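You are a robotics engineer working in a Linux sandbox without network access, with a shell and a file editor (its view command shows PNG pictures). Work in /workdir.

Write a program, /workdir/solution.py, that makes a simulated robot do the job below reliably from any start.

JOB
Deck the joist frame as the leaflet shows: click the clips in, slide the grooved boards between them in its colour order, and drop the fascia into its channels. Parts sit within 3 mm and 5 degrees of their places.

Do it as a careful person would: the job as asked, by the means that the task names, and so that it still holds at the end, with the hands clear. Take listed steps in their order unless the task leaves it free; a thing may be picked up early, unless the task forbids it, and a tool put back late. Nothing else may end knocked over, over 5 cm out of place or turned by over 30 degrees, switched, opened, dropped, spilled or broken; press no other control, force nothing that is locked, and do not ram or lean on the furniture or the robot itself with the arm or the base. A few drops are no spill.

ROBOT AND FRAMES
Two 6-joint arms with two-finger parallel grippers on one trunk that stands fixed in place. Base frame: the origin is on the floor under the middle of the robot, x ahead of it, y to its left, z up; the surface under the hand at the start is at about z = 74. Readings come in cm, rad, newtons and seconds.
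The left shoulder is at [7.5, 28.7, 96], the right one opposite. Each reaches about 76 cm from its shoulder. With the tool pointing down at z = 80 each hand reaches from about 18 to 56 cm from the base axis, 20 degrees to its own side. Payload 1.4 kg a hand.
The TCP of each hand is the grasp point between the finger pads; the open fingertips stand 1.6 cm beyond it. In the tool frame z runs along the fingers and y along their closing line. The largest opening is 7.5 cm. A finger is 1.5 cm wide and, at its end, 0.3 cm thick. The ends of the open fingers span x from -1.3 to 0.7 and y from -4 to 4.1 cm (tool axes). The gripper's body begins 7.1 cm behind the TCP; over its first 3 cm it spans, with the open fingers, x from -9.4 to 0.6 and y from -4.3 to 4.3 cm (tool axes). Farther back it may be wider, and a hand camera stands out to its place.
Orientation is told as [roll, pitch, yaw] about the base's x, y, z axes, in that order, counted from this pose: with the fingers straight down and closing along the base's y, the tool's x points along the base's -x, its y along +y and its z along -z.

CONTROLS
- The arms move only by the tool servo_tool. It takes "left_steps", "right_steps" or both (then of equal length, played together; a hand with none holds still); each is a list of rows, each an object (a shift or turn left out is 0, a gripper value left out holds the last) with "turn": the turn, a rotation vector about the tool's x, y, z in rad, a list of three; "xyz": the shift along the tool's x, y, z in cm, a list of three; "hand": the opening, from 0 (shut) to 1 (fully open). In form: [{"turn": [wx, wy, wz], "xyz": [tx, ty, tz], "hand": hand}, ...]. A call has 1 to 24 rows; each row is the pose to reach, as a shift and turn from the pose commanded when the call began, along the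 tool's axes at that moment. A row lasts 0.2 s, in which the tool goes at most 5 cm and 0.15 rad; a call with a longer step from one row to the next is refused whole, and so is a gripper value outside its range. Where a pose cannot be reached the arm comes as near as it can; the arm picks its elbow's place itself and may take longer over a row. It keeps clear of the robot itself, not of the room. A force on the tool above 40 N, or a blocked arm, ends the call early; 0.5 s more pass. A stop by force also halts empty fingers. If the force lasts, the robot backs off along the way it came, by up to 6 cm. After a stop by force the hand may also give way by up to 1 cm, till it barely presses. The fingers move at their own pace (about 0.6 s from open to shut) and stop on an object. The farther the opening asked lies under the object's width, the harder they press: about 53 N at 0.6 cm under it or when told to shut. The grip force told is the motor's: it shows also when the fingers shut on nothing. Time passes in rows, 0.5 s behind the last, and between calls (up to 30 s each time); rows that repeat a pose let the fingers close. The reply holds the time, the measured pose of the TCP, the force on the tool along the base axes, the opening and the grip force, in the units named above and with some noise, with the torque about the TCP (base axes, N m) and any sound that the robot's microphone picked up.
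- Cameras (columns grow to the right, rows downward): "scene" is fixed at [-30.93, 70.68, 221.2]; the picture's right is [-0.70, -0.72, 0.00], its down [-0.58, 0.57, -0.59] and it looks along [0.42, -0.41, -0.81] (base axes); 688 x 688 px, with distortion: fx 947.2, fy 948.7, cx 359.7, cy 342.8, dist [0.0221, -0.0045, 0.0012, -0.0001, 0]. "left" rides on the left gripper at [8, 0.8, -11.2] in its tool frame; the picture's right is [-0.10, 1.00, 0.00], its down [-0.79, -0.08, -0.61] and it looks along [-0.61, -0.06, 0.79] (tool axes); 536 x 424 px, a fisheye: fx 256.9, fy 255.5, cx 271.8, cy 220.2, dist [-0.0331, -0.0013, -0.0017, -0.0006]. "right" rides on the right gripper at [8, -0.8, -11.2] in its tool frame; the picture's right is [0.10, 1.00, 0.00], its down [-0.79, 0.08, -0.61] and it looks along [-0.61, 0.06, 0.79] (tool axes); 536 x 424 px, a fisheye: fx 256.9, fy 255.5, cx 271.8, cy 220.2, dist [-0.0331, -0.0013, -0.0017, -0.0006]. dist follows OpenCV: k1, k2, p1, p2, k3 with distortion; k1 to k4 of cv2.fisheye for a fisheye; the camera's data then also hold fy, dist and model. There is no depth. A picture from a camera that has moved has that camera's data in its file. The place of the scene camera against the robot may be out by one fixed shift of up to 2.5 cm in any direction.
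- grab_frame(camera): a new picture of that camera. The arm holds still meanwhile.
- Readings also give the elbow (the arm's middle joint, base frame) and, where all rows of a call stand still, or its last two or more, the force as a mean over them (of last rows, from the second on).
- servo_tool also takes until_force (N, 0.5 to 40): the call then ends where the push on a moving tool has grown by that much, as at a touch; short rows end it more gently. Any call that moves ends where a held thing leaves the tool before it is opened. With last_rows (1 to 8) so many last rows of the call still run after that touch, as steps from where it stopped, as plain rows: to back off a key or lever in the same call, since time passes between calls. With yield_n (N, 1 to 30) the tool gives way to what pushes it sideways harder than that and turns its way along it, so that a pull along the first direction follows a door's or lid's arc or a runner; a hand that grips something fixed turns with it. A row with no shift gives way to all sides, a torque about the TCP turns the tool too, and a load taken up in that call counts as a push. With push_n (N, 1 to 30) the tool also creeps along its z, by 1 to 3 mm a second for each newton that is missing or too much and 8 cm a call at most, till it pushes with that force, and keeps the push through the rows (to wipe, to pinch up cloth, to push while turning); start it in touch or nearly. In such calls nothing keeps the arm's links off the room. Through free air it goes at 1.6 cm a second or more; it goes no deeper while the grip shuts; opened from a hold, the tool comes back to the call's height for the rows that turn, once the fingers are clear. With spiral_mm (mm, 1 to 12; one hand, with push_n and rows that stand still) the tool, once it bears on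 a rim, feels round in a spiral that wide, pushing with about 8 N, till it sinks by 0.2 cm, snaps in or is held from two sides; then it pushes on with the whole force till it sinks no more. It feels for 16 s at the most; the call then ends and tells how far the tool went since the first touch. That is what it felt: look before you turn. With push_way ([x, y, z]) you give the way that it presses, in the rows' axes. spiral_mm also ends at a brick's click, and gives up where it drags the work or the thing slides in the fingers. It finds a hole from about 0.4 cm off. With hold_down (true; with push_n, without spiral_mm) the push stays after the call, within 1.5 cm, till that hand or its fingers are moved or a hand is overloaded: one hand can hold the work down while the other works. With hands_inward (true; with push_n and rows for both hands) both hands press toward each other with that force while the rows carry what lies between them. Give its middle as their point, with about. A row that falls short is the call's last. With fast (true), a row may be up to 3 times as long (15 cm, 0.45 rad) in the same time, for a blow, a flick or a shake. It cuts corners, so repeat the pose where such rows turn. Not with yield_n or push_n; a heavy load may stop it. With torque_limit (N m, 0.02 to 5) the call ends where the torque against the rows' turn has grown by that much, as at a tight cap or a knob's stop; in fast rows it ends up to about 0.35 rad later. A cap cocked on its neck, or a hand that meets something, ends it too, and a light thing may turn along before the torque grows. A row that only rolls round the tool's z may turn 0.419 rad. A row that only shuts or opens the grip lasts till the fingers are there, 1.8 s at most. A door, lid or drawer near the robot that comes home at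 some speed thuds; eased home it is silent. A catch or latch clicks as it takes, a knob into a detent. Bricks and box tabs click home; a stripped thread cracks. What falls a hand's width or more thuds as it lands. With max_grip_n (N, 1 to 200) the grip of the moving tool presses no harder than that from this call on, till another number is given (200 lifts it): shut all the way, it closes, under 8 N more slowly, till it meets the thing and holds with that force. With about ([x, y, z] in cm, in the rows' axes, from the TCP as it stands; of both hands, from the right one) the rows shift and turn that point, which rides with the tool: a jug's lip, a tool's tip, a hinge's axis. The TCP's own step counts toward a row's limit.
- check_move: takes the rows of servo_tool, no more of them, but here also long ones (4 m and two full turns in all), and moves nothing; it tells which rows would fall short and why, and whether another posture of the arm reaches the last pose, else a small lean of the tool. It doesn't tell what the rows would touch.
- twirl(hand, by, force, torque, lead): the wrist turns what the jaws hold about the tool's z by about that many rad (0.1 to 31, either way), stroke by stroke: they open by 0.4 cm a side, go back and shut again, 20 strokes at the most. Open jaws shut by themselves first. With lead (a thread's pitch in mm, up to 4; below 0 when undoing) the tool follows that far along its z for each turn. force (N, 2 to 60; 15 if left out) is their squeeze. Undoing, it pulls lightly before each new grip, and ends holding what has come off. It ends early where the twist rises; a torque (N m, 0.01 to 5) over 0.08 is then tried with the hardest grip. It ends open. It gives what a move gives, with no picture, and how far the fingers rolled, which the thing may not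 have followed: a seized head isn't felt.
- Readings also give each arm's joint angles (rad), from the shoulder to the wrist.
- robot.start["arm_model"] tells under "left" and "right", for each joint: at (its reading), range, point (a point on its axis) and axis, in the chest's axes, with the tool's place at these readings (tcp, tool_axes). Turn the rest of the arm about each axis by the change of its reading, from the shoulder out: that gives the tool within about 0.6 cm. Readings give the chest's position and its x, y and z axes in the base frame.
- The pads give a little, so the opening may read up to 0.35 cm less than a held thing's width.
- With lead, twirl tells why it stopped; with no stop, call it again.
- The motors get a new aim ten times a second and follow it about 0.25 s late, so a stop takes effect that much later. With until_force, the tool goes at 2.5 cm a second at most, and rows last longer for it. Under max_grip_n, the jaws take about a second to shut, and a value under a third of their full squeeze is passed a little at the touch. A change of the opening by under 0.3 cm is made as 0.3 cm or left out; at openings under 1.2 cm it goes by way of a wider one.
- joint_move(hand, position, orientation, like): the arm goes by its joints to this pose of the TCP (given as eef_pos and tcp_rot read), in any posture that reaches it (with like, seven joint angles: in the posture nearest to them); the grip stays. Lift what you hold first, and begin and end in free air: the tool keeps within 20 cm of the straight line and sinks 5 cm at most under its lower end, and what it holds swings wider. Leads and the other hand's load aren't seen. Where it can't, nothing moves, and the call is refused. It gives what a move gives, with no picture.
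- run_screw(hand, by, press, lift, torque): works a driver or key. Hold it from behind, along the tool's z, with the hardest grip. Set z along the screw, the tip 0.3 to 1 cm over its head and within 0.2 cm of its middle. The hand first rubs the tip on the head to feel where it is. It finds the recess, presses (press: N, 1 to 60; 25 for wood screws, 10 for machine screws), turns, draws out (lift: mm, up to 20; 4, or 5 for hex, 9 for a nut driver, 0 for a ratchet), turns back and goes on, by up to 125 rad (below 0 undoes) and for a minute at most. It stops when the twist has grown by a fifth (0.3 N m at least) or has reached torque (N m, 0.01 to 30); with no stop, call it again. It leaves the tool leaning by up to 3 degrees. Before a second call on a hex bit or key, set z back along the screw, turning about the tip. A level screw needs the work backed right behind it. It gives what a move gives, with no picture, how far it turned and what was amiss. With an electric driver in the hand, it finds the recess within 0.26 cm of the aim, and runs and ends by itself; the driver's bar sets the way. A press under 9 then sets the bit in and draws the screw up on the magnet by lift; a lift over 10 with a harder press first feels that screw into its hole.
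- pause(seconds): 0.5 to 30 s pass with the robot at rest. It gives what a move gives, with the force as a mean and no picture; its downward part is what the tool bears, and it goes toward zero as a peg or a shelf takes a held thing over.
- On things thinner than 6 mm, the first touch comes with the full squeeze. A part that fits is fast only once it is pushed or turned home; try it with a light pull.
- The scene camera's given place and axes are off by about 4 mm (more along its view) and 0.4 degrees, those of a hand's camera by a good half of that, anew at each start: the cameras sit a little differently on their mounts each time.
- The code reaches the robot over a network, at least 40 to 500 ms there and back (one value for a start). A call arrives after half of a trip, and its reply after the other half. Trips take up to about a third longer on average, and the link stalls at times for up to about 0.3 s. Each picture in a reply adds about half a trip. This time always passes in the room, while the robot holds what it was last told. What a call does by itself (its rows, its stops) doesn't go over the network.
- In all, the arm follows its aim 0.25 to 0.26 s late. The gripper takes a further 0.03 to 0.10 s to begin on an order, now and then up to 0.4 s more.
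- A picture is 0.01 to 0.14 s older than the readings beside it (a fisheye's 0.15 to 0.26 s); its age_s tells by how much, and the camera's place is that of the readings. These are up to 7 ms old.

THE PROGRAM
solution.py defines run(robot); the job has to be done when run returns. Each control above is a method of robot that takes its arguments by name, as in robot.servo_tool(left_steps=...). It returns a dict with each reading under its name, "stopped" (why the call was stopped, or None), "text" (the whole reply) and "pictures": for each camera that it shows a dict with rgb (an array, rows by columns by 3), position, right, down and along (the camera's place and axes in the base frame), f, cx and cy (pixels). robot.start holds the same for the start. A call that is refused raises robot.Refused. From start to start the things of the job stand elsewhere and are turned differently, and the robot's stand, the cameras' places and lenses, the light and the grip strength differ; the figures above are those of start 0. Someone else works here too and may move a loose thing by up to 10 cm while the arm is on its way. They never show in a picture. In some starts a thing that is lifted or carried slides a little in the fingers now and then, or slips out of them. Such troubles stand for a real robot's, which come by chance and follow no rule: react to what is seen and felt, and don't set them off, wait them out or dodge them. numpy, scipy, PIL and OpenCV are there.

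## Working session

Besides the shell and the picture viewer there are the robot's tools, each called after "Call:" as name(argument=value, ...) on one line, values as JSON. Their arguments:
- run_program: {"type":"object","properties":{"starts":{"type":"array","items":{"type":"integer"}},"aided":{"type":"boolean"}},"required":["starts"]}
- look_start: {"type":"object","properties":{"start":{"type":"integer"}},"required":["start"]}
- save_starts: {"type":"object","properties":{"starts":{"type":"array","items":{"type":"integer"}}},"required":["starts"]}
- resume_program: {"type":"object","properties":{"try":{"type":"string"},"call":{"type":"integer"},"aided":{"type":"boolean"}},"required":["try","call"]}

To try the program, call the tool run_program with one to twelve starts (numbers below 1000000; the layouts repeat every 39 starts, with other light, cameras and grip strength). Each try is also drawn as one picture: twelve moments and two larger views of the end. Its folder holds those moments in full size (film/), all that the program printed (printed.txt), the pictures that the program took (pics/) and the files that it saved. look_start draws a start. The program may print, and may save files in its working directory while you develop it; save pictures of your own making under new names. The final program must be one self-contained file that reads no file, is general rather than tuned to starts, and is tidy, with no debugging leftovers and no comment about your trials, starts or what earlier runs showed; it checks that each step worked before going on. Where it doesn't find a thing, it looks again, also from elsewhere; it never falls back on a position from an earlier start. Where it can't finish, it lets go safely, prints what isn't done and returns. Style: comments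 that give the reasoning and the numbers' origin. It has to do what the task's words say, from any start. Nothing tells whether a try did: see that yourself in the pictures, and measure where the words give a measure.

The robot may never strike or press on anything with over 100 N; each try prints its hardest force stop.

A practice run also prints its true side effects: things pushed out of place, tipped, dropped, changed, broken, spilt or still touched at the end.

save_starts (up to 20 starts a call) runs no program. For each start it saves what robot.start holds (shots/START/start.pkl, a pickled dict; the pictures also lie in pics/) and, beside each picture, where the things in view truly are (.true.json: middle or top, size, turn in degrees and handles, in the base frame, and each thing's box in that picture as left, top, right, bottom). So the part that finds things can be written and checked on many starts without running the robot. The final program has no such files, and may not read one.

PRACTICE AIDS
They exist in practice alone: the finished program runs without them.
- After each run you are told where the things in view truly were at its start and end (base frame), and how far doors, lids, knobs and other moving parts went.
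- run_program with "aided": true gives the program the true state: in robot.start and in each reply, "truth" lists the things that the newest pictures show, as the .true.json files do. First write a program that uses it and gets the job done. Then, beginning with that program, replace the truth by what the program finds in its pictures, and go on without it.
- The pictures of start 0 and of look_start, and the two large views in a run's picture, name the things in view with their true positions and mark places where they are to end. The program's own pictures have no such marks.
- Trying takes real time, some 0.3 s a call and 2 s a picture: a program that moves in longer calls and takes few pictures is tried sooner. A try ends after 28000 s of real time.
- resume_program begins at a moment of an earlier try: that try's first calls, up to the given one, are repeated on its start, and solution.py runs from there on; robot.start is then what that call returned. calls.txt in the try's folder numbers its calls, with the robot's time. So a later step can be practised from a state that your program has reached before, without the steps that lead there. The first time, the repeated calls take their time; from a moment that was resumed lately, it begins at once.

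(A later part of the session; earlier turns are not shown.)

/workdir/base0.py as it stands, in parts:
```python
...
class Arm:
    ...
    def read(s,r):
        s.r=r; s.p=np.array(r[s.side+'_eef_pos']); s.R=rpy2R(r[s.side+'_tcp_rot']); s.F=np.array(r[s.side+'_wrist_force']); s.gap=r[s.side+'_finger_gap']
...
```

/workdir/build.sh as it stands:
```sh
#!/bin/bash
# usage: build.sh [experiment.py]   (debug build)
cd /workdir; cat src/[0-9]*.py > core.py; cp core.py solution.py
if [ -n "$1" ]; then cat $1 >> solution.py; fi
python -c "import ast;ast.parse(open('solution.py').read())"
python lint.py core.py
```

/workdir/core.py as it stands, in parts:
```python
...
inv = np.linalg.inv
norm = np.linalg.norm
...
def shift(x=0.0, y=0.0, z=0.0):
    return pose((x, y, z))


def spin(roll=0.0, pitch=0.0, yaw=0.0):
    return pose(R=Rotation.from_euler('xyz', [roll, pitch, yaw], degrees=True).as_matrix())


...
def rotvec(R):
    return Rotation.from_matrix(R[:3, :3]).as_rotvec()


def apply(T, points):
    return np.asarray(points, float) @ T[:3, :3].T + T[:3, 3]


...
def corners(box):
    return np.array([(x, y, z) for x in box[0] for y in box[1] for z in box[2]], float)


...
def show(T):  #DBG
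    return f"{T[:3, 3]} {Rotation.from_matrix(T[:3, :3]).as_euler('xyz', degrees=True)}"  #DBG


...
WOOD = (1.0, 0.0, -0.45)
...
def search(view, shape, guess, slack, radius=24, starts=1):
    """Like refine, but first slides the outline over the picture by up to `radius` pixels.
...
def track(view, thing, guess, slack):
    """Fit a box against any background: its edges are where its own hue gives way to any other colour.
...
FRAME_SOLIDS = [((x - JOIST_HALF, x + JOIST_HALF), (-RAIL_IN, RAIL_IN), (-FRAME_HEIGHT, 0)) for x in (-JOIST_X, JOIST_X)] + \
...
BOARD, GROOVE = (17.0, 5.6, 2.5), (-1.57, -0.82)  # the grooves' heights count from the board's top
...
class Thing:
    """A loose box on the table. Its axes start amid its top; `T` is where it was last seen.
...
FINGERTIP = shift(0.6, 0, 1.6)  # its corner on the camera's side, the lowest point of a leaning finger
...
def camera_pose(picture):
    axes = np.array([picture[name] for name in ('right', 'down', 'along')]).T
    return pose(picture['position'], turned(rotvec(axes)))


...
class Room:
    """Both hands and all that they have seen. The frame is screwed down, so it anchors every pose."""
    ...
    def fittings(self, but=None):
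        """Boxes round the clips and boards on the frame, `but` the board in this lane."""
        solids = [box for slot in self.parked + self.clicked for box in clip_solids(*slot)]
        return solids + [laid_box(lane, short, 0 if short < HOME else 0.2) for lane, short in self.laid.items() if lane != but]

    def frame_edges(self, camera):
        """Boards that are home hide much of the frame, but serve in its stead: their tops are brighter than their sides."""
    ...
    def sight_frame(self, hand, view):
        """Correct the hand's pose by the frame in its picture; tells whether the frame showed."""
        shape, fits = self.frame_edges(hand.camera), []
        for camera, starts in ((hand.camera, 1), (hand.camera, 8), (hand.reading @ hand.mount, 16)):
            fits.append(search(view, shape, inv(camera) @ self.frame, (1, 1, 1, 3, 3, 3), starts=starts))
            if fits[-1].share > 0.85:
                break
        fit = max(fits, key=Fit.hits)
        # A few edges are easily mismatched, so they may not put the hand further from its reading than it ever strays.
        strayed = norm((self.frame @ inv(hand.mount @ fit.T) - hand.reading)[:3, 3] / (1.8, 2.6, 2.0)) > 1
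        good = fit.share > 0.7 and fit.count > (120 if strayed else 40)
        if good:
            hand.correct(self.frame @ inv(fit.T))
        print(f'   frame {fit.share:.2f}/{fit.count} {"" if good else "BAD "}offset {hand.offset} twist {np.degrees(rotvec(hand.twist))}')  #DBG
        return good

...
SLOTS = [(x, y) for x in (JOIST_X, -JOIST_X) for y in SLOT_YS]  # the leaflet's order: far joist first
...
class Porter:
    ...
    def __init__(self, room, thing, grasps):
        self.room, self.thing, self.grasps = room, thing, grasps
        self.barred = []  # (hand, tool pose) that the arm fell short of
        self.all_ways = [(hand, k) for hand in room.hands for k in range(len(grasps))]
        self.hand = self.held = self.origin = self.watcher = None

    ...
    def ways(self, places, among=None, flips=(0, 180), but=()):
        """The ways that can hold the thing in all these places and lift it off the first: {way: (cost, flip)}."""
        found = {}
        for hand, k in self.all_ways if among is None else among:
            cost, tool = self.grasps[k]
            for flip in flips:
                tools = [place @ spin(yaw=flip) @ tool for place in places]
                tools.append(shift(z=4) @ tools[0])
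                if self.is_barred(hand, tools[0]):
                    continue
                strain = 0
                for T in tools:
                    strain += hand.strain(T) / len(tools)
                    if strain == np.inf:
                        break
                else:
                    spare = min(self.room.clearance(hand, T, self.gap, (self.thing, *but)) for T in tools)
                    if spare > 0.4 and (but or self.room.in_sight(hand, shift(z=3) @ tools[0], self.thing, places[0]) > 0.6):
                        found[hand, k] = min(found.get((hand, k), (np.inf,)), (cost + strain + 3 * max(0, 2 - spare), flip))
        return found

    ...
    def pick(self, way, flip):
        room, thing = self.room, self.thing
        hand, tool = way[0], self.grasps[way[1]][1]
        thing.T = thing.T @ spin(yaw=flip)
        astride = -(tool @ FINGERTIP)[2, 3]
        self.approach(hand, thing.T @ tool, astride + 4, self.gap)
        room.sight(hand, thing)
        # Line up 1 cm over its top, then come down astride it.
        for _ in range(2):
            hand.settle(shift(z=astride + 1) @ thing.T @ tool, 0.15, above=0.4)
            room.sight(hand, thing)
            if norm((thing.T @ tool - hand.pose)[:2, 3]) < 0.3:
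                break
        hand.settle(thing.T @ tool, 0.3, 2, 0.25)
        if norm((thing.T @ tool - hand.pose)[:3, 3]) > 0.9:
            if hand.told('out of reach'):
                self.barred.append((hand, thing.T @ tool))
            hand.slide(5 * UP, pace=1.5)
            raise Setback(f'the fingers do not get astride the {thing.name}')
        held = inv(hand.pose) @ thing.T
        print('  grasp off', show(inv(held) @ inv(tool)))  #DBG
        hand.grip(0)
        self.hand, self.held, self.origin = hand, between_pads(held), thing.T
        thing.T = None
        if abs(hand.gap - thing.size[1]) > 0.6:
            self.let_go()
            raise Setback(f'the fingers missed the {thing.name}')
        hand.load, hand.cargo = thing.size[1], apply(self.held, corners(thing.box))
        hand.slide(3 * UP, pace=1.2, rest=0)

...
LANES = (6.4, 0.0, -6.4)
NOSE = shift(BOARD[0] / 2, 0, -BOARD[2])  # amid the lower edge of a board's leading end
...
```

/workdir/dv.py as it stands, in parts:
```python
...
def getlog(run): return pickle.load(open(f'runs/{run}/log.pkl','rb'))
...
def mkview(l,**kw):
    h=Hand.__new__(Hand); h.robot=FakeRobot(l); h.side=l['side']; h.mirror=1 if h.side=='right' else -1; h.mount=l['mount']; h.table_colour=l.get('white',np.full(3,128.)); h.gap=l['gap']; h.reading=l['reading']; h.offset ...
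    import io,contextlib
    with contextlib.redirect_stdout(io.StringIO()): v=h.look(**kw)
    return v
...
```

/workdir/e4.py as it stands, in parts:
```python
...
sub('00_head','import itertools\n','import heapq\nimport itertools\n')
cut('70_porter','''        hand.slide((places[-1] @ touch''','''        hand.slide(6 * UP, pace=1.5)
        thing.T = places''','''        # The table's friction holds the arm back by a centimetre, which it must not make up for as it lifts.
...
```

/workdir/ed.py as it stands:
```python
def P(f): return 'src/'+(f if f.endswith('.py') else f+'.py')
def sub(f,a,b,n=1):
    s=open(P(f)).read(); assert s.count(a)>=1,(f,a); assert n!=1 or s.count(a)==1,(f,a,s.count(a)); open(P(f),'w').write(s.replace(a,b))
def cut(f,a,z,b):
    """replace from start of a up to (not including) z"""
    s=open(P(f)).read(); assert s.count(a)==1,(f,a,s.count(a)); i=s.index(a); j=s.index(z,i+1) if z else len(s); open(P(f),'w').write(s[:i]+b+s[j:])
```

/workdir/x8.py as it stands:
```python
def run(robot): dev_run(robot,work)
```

```bash
cd /workdir && cat > q29.py <<'P'
from dv import *
import glob,re,io,contextlib
for f in "050_start207 053_start226 057_start300 059_start317 059_start324 059_start325 060_start306 063_start248".split():
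    tr=open(f'runs/{f}/trace.txt').read().split('\n'); L=getlog(f)
    fr=[l for l in tr if l.startswith('frame ')][0]; a=[float(x) for x in re.findall(r'-?[\d.]+',fr)]
    room=Room.__new__(Room); room.frame=shift(*a[:3])@spin(*a[3:6]); room.parked=[]
    done=0
    for n,s in enumerate(tr):
        m=re.search(r'frame (0\.9\d|1\.00|0\.8\d)/(\d+) BAD',s)
        if not m or not 40<int(m[2])<120 or done>2: continue
        i=int(re.search(r'pic (\d+)',[x for x in tr[:n] if '   pic ' in x][-1])[1]); l=L[i]; v=mkview(l); done+=1
        marks=[x for x in tr[:n] if x.startswith('MARK')]
        room.clicked=SLOTS[:sum('clip' in x for x in marks)]; room.laid={a:0 for a in LANES[:sum('board' in x for x in marks)]}
        cam=l['pose']@l['mount']; out=[]
        fits=[search(v,room.frame_edges(cam),inv(c)@room.frame,(1,1,1,3,3,3),starts=k) for c,k in ((cam,1),(cam,8),(l['reading']@l['mount'],16))]
        for fit in fits:
            T=room.frame@inv(l['mount']@fit.T); o=(T-l['reading'])[:3,3]
            out.append(f"{fit.share:.2f}/{fit.count} {o.round(1)} {np.degrees(rotvec(T[:3,:3]@l['reading'][:3,:3].T)).round()} s={norm(o/(1.8,2.6,2)):.1f}")
        print(f,i,m[1],m[2],'|',' | '.join(dict.fromkeys(out)))
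P
python q29.py | cut -c1-230
```

```text
053_start226 112 0.96 72 | 0.54/69 [0.7 2.9 2.1] [-2. 12. -1.] s=1.6 | 0.85/71 [ 1.6  1.8 -0.4] [ 4.  2. -0.] s=1.1 | 0.86/71 [ 1.5  1.8 -0.4] [ 4.  2. -0.] s=1.1
053_start226 113 1.00 54 | 0.60/52 [-3.1  2.2  1. ] [-1.  4.  0.] s=2.0 | 1.00/54 [1.5 2.  0.4] [ 1.  2. -0.] s=1.2 | 1.00/54 [1.5 2.  0.3] [ 1.  2. -0.] s=1.2
053_start226 114 1.00 54 | 0.58/53 [-3.5  2.2  1. ] [-1.  4. -0.] s=2.2 | 1.00/54 [1.3 2.  0.4] [ 1.  2. -0.] s=1.1 | 0.98/54 [1.3 2.  0.3] [ 1.  2. -0.] s=1.1
057_start300 62 0.98 108 | 0.86/132 [ 1.4 -1.6 -0.6] [-6.  1. -0.] s=1.0
057_start300 63 0.84 58 | 0.72/83 [ 1.4 -1.7 -0.5] [-6.  1. -0.] s=1.1 | 0.73/83 [ 1.4 -1.7 -0.6] [-6.  1. -0.] s=1.0
059_start317 50 1.00 73 | 1.00/73 [ 0.5  1.9 -1.7] [2. 5. 2.] s=1.1
059_start317 51 0.99 71 | 0.99/71 [ 0.5  1.9 -1.5] [2. 5. 2.] s=1.1
059_start317 52 0.97 69 | 0.97/69 [ 0.5  1.9 -1.4] [2. 5. 1.] s=1.0
060_start306 43 0.92 65 | 0.92/65 [ 2.  -1.7 -1.2] [-3.  2. -2.] s=1.4 | 0.92/66 [ 2.  -1.5 -1. ] [-3.  3. -3.] s=1.3 | 0.94/66 [ 1.5 -1.5 -1. ] [-3.  2. -2.] s=1.1
```

```bash
cd /workdir && python - <<'P'
from ed import *
sub('50_room','''        # A few edges are easily mismatched, so they may not put the hand further from its reading than it ever strays.
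        strayed = norm((self.frame @ inv(hand.mount @ fit.T) - hand.reading)[:3, 3] / (1.8, 2.6, 2.0)) > 1
        good = fit.share > 0.7 and fit.count > (120 if strayed else 40)
''','''        # A few edges are easily mismatched. Unless nearly all agree, they may not put the hand further from its
        # reading than it commonly strays.
        stray = norm((self.frame @ inv(hand.mount @ fit.T) - hand.reading)[:3, 3] / (1.8, 2.6, 2.0))
        good = fit.share > 0.7 and fit.count > (40 if stray < (1.5 if fit.share > 0.9 else 1) else 120)
''')
sub('70_porter','''        self.barred = []  # (hand, tool pose) that the arm fell short of
''','''        self.barred = []  # (hand, tool pose) that the arm fell short of
        self.failures = []  # the ways that have been tried in vain; the same again would end the same
''')
sub('70_porter','''            cost, tool = self.grasps[k]
            for flip in flips:''','''            cost, tool = self.grasps[k]
            cost += sum(1 + (abs(k - j) < 2) for other, j in self.failures if other is hand)
            for flip in flips:''')
sub('70_porter','''        astride = -(tool @ FINGERTIP)[2, 3]
''','''        astride = -(tool @ FINGERTIP)[2, 3]
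        self.failures.append(way)
''')
sub('70_porter','''        hand.load, hand.cargo = thing.size[1], apply(self.held, corners(thing.box))
''','''        self.failures.pop()
        hand.load, hand.cargo = thing.size[1], apply(self.held, corners(thing.box))
''')
P
./build.sh x8.py; grep -n "Porter(\|(Porter)" src/*.py | cut -c1-140
cat > q30.py <<'P'
from dv import *
import glob,json,sys
L=getlog('067_start1010'); ref=[l for l in L if l['side']=='right' and 'held' in l][0]
room=Room.__new__(Room); room.frame=ref['frame']; room.parked=[]; room.clicked=list(SLOTS); room.laid={6.4:0,0.0:4.8}
th=Thing('beige board', BOARD, WOOD, (0.15, 0.18, 0.37))
given=inv(ref['reading'])@camera_pose(ref['picture']); cam=None
def load(n):
    j=json.load(open(f'runs/066_start1010/pics/{n}_right.json')); j['rgb']=np.array(Image.open(f'runs/066_start1010/pics/{n}_right.png').convert('RGB'))
    for k,v in ref['picture'].items(): j.setdefault(k,v)
    rd=camera_pose(j)@inv(given)
    return mkview(dict(ref,picture=j,reading=rd,gap=1.5)),rd
v,rd=load(384); c=rd@ref['mount']; f=search(v,room.frame_edges(c),inv(c)@room.frame,(1,1,1,3,3,3),starts=16); T0=room.frame@inv(f.T); print(f.share,f.count)
fix=T0@inv(c)
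for n in [int(x.split('/')[-1][:3]) for x in sorted(glob.glob('runs/066_start1010/pics/*_right.png'))]:
    if not 330<n<500: continue
    v,rd=load(n); cam=fix@rd@ref['mount']
    g=room.frame@shift(3.7,0,0)@inv(NOSE); v.blocks=[(inv(cam)@room.frame,room.fittings(0.0)+FRAME_SOLIDS)]
    fit=track(v,th,inv(cam)@g,(1,0.3,0.2,0.5,1,2))
    print(n,f'{fit.share:.2f}/{fit.count}',show(inv(room.frame)@cam@fit.T@NOSE))
P
python q30.py
```

```text
src/75_boards.py:36:        self.porter = Porter(room, board, BOARD_GRASPS + SPARE_GRASPS)
src/80_fascia.py:18:        self.porter = Porter(room, room.fascia, FASCIA_GRASPS)
0.98125 160
332 0.79/232 [ 3.37 -0.1   0.35] [ 0.38 -1.23 -0.01]
334 0.79/222 [ 3.93 -0.07  0.34] [ 0.46 -1.22 -0.19]
335 0.79/220 [ 3.94 -0.07  0.33] [ 0.5  -1.29 -0.27]
337 0.77/218 [ 3.98 -0.07  0.22] [ 0.26 -0.64 -0.31]
343 0.98/196 [ 5.44 -0.05  0.11] [ 0.67 -0.02 -0.01]
349 0.98/206 [ 4.39 -0.14  0.1 ] [ 0.8   0.02 -0.55]
356 0.95/223 [ 3.55 -0.34  0.13] [ 0.81 -0.26 -1.62]
360 0.75/222 [ 3.66 -0.64  0.18] [ 0.44 -0.46 -3.79]
362 0.77/220 [ 3.73 -0.22  0.26] [ 0.44 -0.82 -1.17]
368 0.93/215 [ 4.77 -0.19  0.17] [ 0.58 -0.06 -0.53]
376 0.98/208 [ 4.21 -0.17  0.11] [ 0.82 -0.07 -0.63]
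384 0.96/222 [ 3.13 -0.22  0.07] [ 0.61 -0.11 -1.14]
387 0.96/222 [ 3.13 -0.22  0.07] [ 0.67 -0.08 -1.11]
394 0.97/222 [ 2.93 -0.3   0.07] [ 0.69 -0.18 -1.79]
398 0.71/222 [ 2.97 -0.31  0.03] [ 0.5   0.26 -1.88]
400 0.73/230 [3.04 0.01 0.31] [ 0.42 -0.43  0.6 ]
402 0.69/232 [ 3.31 -0.07  0.24] [ 0.9  -0.41  0.33]
403 0.72/232 [ 3.32 -0.04  0.2 ] [1.04 0.26 0.83]
405 0.71/218 [3.52 0.07 0.06] [ 0.55 -0.2   0.25]
412 0.99/204 [ 5.07 -0.11  0.13] [ 0.47 -0.05  0.11]
419 0.98/210 [ 4.11 -0.18  0.06] [ 0.78 -0.09 -0.59]
424 0.70/210 [ 4.14 -0.08 -0.02] [1.12 1.02 0.5 ]
431 0.97/213 [ 4.82 -0.21  0.13] [ 0.59 -0.05 -0.68]
438 0.99/216 [ 3.95 -0.2   0.08] [ 0.69 -0.1  -0.41]
444 0.76/214 [ 4.95 -0.54  0.4 ] [ 0.29 -0.85 -1.26]
446 0.79/214 [ 4.88 -0.49  0.46] [ 0.14 -0.77 -0.64]
452 0.99/200 [ 5.15 -0.07  0.08] [ 0.6  -0.05  0.32]
459 0.97/222 [2.78 0.05 0.05] [ 0.57 -0.06  1.16]
467 0.98/222 [ 2.35 -0.26  0.09] [ 0.51 -0.1  -1.2 ]
469 0.98/222 [ 2.35 -0.26  0.08] [ 0.61 -0.05 -1.16]
477 0.98/222 [ 2.44 -0.52  0.08] [ 0.59 -0.03 -3.58]
485 0.99/222 [ 2.49 -0.56  0.09] [ 0.6  -0.01 -3.81]
492 0.96/223 [ 2.58 -0.44  0.08] [ 0.61 -0.14 -2.97]
499 0.98/221 [ 2.65 -0.43  0.09] [ 0.69 -0.25 -3.11]
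```

```bash
cd /workdir && ls && wc -l src/*.py && sed -n 1,400p src/75_boards.py
```

```text
acc.py
acc2.py
acc3.py
ba.pkl
ba.py
base0.py
build.sh
c1.py
c2.py
c3.py
c4.pkl
c4.py
c5.pkl
c5.py
c6.pkl
c6.py
c7.py
c8.py
c9.py
ch.py
cl.py
co.pkl
co.py
co2.pkl
co2.py
co3.py
co4.py
core.py
ctx.sh
distr.py
dv.py
e1.py
e2.py
e3.py
e4.py
e5.py
ed.py
edge.py
f0.py
f1.py
f2.py
f3.py
final.sh
fing.py
fing2.py
fpos.pkl
g1.py
g2.py
g3.py
g4.py
hull.py
k1.py
k10.py
k11.py
k12.py
k2.py
k9.py
kin.py
last.sh
lay.py
lib.py
lint.py
m0.py
o0.txt
o1.txt
pf.py
pics
plan.out
plan.py
plan2.out
plan2.py
plan_b.out
q1.py
q10.py
q11.py
q12.py
q13.py
q14.py
q15.py
q16.py
q17.py
q18.py
q19.py
q2.py
q20.py
q21.py
q22.py
q23.py
q24.py
q25.py
q26.py
q27.py
q28.py
q29.py
q3.py
q30.py
q4.py
q5.py
q6.py
q7.py
q8.py
q9.py
r1.py
re1.py
roll.pkl
runs
s1.py
s2.py
s3.py
s4.py
s5.py
s6.py
s7.py
safe_054.py
safe_066.py
shots
solution.py
src
src_027
src_031
src_036
src_038
src_039b
src_049
src_053
src_058
src_059
src_061
src_065
src_066
st.py
start0
t1.py
t2.py
t3.py
t4.py
t5.py
tr.py
v
vw.py
w1.py
w2.py
white.pkl
x10.py
x11.py
x12.py
x13.py
x14.py
x15.py
x16.py
x17.py
x18.py
x3.py
x4.py
x5.py
x6.py
x7.py
x8.py
x9.py
     5 src/00_head.py
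   102 src/10_geom.py
   344 src/20_vision.py
   190 src/30_parts.py
   302 src/40_hand.py
   306 src/50_room.py
   223 src/60_clips.py
   314 src/62_strays.py
    82 src/65_watch.py
   263 src/70_porter.py
   284 src/75_boards.py
   114 src/78_fallen.py
   139 src/80_fascia.py
    42 src/85_job.py
    37 src/89_dev.py
  2747 total
# ---------------------------------------------------------------------------
# Boards
# ---------------------------------------------------------------------------

LANES = (6.4, 0.0, -6.4)
NOSE = shift(BOARD[0] / 2, 0, -BOARD[2])  # amid the lower edge of a board's leading end
# Where a board's nose is (frame x): before the near joist, before the far one, safely on that, and at its clips' wings.
NOSE_NEAR, NOSE_FAR, NOSE_LEDGE, NOSE_FED = -7.3, 2.0, 3.35, 3.7
GRASPED = 15.5  # held this far behind its nose, it gets there while the fingers are still short of the other boards
BOARD_GRASPS = [(abs(lean - 22) / 10, grasp(GRASPED - BOARD[0] / 2, 2.0, lean)) for lean in range(0, 50, 5)]
# Nearer its middle a board is easier to get at, but it must then be put down and taken anew.
SPARE_GRASPS = [(2, grasp(behind, 2.0, lean)) for behind in (3.5, 0) for lean in (0, 15, 30, 45)]
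NEAR_WINGS = -JOIST_X - 1.3
# Forward and sideways, row by row. The arm gives about 1 cm for 3 N, so a nose that is held up bears
# on the clips lightly enough to slide while it is swept twice across the 6 mm in which they catch it.
WRIGGLE = [(0.05 * row, 0.8 * np.sin(row * np.pi / 4)) for row in range(1, 17)] + [(1.2, 0), (1.6, 0), (1.7, 0)]
# The watcher may be 3 mm out along its line of sight, and sees a level board leaning towards it by 0.7 degrees, give
# or take one. It errs alike each time, so each go aims off differently: sideways (cm) and by such a lean (degrees).
FEEDING_AIMS = [(0, 0.7), (0.3, 1.8), (-0.3, 0.7), (0, 1.8), (0, -0.4), (0.6, 0.7), (-0.6, 0.7)]
LEVER = 0.038  # rad. The grooves have this much play on the near clips' wings; raised further, a board prises them out.
PUSH_GAP = 3.4  # both fingers bear on the board's end, between its grooves


def pushing(lean):
    """Tool pose, from the top edge of a board's tail, at which the fingers touch it with their tips 1.7 cm deep."""
    tool = tool_at((0, 0, -1.7), lean) @ inv(FINGERTIP)
    knuckle, root = apply(tool, FINGER_OUTLINES[1][0][1:] * np.array([1, 0, 1]))
    return shift(-max(knuckle[0], np.interp(0, (knuckle[2], root[2]), (knuckle[0], root[0])))) @ tool


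class Decker:
    """Feeds a board into its lane and pushes it against the back stop."""

    def __init__(self, room, board, lane):
        self.room, self.board, self.lane = room, board, lane
        self.porter = Porter(room, board, BOARD_GRASPS + SPARE_GRASPS)
        self.roll = 0.0  # that at which the watcher sees the board when it is level

    def place(self, nose, above=0.0, rise=0.0):
        """The board with its nose here, rising towards it by this angle."""
        return self.room.frame @ shift(nose, self.lane, above) @ spin(pitch=-rise) @ inv(NOSE)

    def pusher(self, lean, short, above=0.0):
        """Tool pose that touches the tail of the board while that is this far short of home."""
        return self.place(STOP_X - BOARD[0] - short, above) @ shift(BOARD[0] / 2) @ pushing(lean)

    def pushing_leans(self, hand):
        """What each lean costs. At 40 degrees the fingers' front edges stand upright; with less they press down on the tail."""
        costs, fed = {}, STOP_X - NOSE_FED
        for lean in range(0, 50, 5):
            poses = [self.pusher(lean, fed + 2, 4), self.pusher(lean, fed + 1), self.pusher(lean, -1.5)]
            if all(hand.reaches(T, 0.7) and self.room.clearance(hand, T, PUSH_GAP, ['frame']) > 0.8 for T in poses):
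                costs[lean] = hand.strain(poses[-1]) + abs(lean - 35) / 10
        return costs

    def feeding_ways(self):
        """The ways to feed the board in, each with the cost of pushing it home with the same hand."""
        pushes = {hand: min(self.pushing_leans(hand).values(), default=np.inf) for hand in self.room.hands}
        among = [(hand, k) for hand in self.room.hands for k in range(len(BOARD_GRASPS)) if pushes[hand] < np.inf]
        ways = self.porter.ways([self.place(NOSE_NEAR), self.place(NOSE_FED)], among, (0,), ['frame'])
        fed = {way: self.place(NOSE_FED + 1, 3) @ BOARD_GRASPS[way[1]][1] for way in ways}
        return {way: (cost + pushes[way[0]], flip) for way, (cost, flip) in ways.items() if way[0].reaches(fed[way], 0.7)}

    def nose(self, back=0.0):
        """The held board's nose, or a point this far back from it: along the lane, off its middle and over the joists."""
        T = inv(self.room.frame @ shift(y=self.lane)) @ self.porter.place() @ NOSE @ shift(-back)
        if not back: print('  nose', show(T))  #DBG
        return T[:3, 3]

    def pivoted(self, T, R):
        """A command turned by R (frame axes) about the lane's middle on the near joist."""
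        pivot = self.room.frame @ shift(-JOIST_X - 1, self.lane)
        return pivot @ R @ inv(pivot) @ T

    def line_up(self):
        porter, hand = self.porter, self.porter.hand
        for _ in range(3):
            hand.settle(porter.tool(self.place(NOSE_NEAR, 0.6) @ spin(self.roll)), 0.15, 2, 0.15, 0.012, porter.held @ NOSE)
            porter.watch()
            if np.all(np.abs(self.nose() - (NOSE_NEAR, 0, 0.6)) < (0.3, 0.2, 0.25)):
                break

    def advance(self, nose):
        """Slide on to here, 3 cm at a time; tells whether it went. It slides so lightly that a hand that lags is held up."""
        for _ in range(4):
            start = self.nose()[0]
            step = min(nose - start, 3)
            if step < 0.8:
                break
            self.porter.hand.follow([self.porter.shifted(step)], pace=1)
            if self.nose()[0] - start < step / 2 - 0.4:
                return False
        return True

    def enter_near(self, aim_off):
        """The joist stands 6 mm proud of the clips: up to their wings, down onto that ledge, and wriggle in."""
        porter, hand = self.porter, self.porter.hand
        touch, down = NEAR_WINGS + 0.15 - self.nose()[0], self.nose()[2] + 0.6
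        hand.follow([porter.shifted(touch), porter.shifted(touch, 0, -down)], pace=0.6)
        porter.watch()
        if not -0.5 < self.nose()[2] < 0.7:  # it has missed the ledge, or hangs on the wings
            return False
        # The wings pass 2 mm over the grooves' lower lips, so the nose must bear on the ledge. It is turned down
        # for that, since a tail that is pressed under the joist's level would lever the clips out.
        nose, tail = (self.nose(back)[2] for back in (0, GRASPED))
        dip = np.degrees(np.clip((nose - tail) / GRASPED, 0, 0.04)) + 0.5
        middle = porter.place() @ NOSE @ shift(-GRASPED)
        start = shift(z=-np.clip(1.5 * tail, -0.4, 0.7)) @ middle @ spin(pitch=dip) @ inv(middle) @ hand.aim
        aside = aim_off - self.nose()[1]
        hand.send([start] * 2 + [pose(self.room.frame[:3, :3] @ (x, y + aside, 0)) @ start for x, y in WRIGGLE])
        return self.nose()[0] > NEAR_WINGS + 1.1 and self.advance(NOSE_FAR)

    def steer(self, rise):
        """Turn the board along its lane, rising by this angle; tells whether it is between the near clips at all."""
        porter, hand, spare = self.porter, self.porter.hand, LEVER
        for _ in range(3):
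            porter.watch(lane=self.lane)
            # Higher, it rides on top of the wings; further back, it has slid in the fingers instead.
            if self.nose()[2] > 1.2 or self.nose()[0] < NOSE_FAR - 4.5:
                return False
            miss = rotvec(spin(self.roll, -rise) @ inv(porter.place()) @ self.room.frame)
            miss[1] = max(miss[1], -spare)
            print('  miss', show(pose(R=turned(miss))))  #DBG
            if norm(miss[1:]) < 0.015:
                break
            hand.follow([self.pivoted(hand.aim, pose(R=turned(miss)))], pace=0.3)
            spare += miss[1]
        return True

    def reach_ledge(self):
        """Bring the nose over the far joist's edge. Rising by 1.8 degrees it would clear that by 3 mm."""
        porter = self.porter
        if not self.steer(1.8):
            return False
        for attempt in range(3):
            along, _, above = self.nose()
            if along >= NOSE_LEDGE:
                break
            aims = [porter.shifted(NOSE_FED + 0.3 - along)]
            if attempt and above < 0.1:  # it has run into the joist's side: back, a degree higher, and on again
                aims = [porter.shifted(-1.2)] + [self.pivoted(porter.shifted(way), spin(pitch=-1)) for way in (-1.2, 0)]
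                print('! ledge caught', self.nose())  #DBG
            porter.hand.follow(aims, pace=0.6)
            porter.watch(lane=self.lane)
        if self.nose()[0] < NOSE_LEDGE: print('! ledge missed', self.nose())  #DBG
        return True

    def thread(self, aim_off, lean):
        """One go at getting the nose through the near clips and onto the far joist; tells whether it worked."""
        porter, hand = self.porter, self.porter.hand
        self.roll = lean * porter.watcher.hand.mirror
        self.line_up()
        outside, through = porter.shifted(-0.5), False
        try:
            through = self.enter_near(aim_off) and self.reach_ledge() and 'pop' not in hand.sounds
        finally:
            # Straight back first: lifted in its lane, the board would lever the clips out.
            # A pull bends the wrist and raises the nose until it binds, so that is turned down beforehand.
            if hand.load and not through:
                print('! back out', self.board.name, self.nose())  #DBG
                back = porter.shifted(self.room.frame[:3, 0] @ (outside - hand.aim)[:3, 3] - 0.5) @ inv(hand.aim)
                dipped = self.pivoted(hand.aim, spin(pitch=2 * (self.nose()[0] > -JOIST_X)))
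                hand.follow([dipped, back @ dipped, outside], pace=1)
        if 'pop' in hand.sounds:
            raise Setback('a clip has come unclicked')
        return through

    def release(self):
        """A hand that trails its command would jump on opening and swing the board, so the command first comes back to it."""
        porter, hand = self.porter, self.porter.hand
        self.room.laid[self.lane] = STOP_X - self.nose()[0]
        hand.slide((hand.reading - hand.aim)[:3, 3] * (0.5, 0.7, 0), pace=1, rest=0)
        hand.grip(BOARD[1] + 0.6)
        hand.follow([porter.shifted(-2, 0, 4.5 + (hand.reading - hand.aim)[2, 3])], gap=porter.gap, pace=1.5)

    def feed(self):
        room, porter = self.room, self.porter
        porter.fetch(self.feeding_ways())
        hand, hover = porter.hand, self.place(NOSE_NEAR - 2, 3)
        porter.carry(hover)
        porter.post_watcher([hover, self.place(NOSE_FED)])
        grasped = porter.held
        porter.watch([FIRST])
        # The board cannot slide far across the fingers, so that part of the surprise is the arm's own error.
        error = (porter.place() @ inv(grasped) - hand.pose)[:3, 3] * (0, 1, 1)
        hand.offset, porter.held = hand.offset + error, inv(pose(error) @ hand.pose) @ porter.place()
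        print('  arm error', error)  #DBG
        if not any(self.thread(*aims) for aims in FEEDING_AIMS):
            raise Setback(f'the {self.board.name} does not go between the clips')
        room.loose.remove(self.board)
        self.release()

    def sight_laid(self):
        """Measure the board in its lane: notes how far it is from home, and gives its pose."""
        room = self.room
        slacks = [(0.4, 0.06, 0.06, 0.2, 0.2, 0.3), (2, 0.1, 0.1, 1, 1, 1.5)]
        T = self.porter.watcher.measure(self.place(STOP_X - room.laid[self.lane]), slacks, self.lane)
        if T is None:
            raise Setback(f'the {self.board.name} does not show in its lane')
        print('  laid', show(inv(room.frame @ shift(y=self.lane)) @ T @ NOSE))  #DBG
        room.laid[self.lane] = STOP_X - (inv(room.frame) @ T @ NOSE)[0, 3]
        return T

    def guide_in(self, lying):
        """Take a caught board anew, by the very end of its tail, and wriggle its nose between the far clips."""
        porter, hand = self.porter, self.porter.hand
        tool = porter.tool(lying @ shift(-0.6))
        hand.move(shift(z=3.5) @ tool, gap=porter.gap)
        hand.settle(tool, 0.15, 3, 0.25)
        hand.grip(0)
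        if abs(hand.gap - BOARD[1]) > 0.6:
            return porter.let_go()
        porter.held = inv(hand.pose) @ lying
        try:
            if self.nose()[0] < NOSE_LEDGE:
                self.reach_ledge()
            self.steer(0)
            touch = NOSE_FED - self.nose()[0]
            hand.send([porter.shifted(touch + x, 0.7 * y) for x, y in WRIGGLE])
        finally:
            self.release()

    def push_home(self):
        """Let go, the board lies flat and turns freely, so the far clips' tapered fins can centre its nose."""
        room, porter, hand = self.room, self.porter, self.porter.hand
        leans = self.pushing_leans(hand)
        tool = functools.partial(self.pusher, min(leans, key=leans.get, default=35))

        def short():
            return (inv(room.frame) @ (tool(0) - hand.pose))[0, 3]

        entered, pushes, caught = STOP_X - JOIST_X, 0, False  # how short of home it is once its nose is past the tapers
        for _ in range(8):
            room.go(hand, tool(room.laid[self.lane] + 2, 4), PUSH_GAP, height=0)
            lying = self.sight_laid()
            astray = abs((inv(room.frame) @ lying @ NOSE)[1, 3] - self.lane)
            # Wood against wood, the watcher may be 4 mm out; a board that looks that near after two pushes is home as well.
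            if pushes and room.laid[self.lane] < (HOME if pushes == 1 else 0.55):
                room.laid[self.lane] = 0
                return
            if pushes or caught: print('! push again', room.laid[self.lane])  #DBG
            # The fins' tips catch a nose that is 3 mm off the middle.
            if room.laid[self.lane] > entered + 0.7 and (caught or astray > 0.22):
                print('! guide in', room.laid[self.lane], astray)  #DBG
                self.guide_in(lying)
                caught = False
                continue
            hand.settle(tool(room.laid[self.lane] + 1.0), 0.3, 2, 0.3)
            caught = room.laid[self.lane] > entered
            if caught:
                hand.follow([porter.shifted(short() - room.laid[self.lane] + 2.5, 0, 0.15)], pace=0.35)
                caught = short() > entered
            if not caught:
                # A command 1.5 cm beyond the stop presses with about 4 N; a second push is twice as hard.
                hand.slide((tool(-3 if pushes else -1.5) - hand.pose)[:3, 3], pace=0.8)
                pushes += 1
            room.laid[self.lane] = np.clip(short(), 0, room.laid[self.lane])
            hand.move(tool(room.laid[self.lane] + 1.0), pace=3, rest=0)
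        raise Setback(f'the {self.board.name} stops short of the back stop')

    def reclick(self):
        """A pop tells that one of the lane's clips has let go, but not which; a push does the others no harm."""
        room, hand = self.room, self.porter.hand
        if hand and 'pop' in hand.sounds:
            for x, y in SLOTS:
                if abs(y - self.lane) < BOARD[1]:
                    # The fingertips are nearly as wide as the gap between two boards, so they keep to its open side.
                    aside = sum(0.15 * np.sign(y - lane) for lane in room.laid if abs(y - lane) < BOARD[1])
                    room.tamp(np.array([x, y + aside, CLIP_TOP + 0.1]), 22)
            hand.sounds.clear()

    def lay(self):
        self.reclick()
        if self.lane not in self.room.laid:
            self.room.review()
            Facer(self.room).clear_strip()
            self.feed()
        else:
            self.room.withdraw()
            self.porter.watcher.take_post()
        self.push_home()
        self.reclick()
```

```bash
cd /workdir && ls runs | tail -14 && grep -n "laid\|guide\|push again\|! " runs/066_start1010/trace.txt | head -80
```

```text
066_start1000
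066_start1001
066_start1002
066_start1003
066_start1004
066_start1005
066_start1006
066_start1007
066_start1008
066_start1009
066_start1010
066_start1011
067_start1006
067_start1010grep: runs/066_start1010/trace.txt: No such file or directory
```

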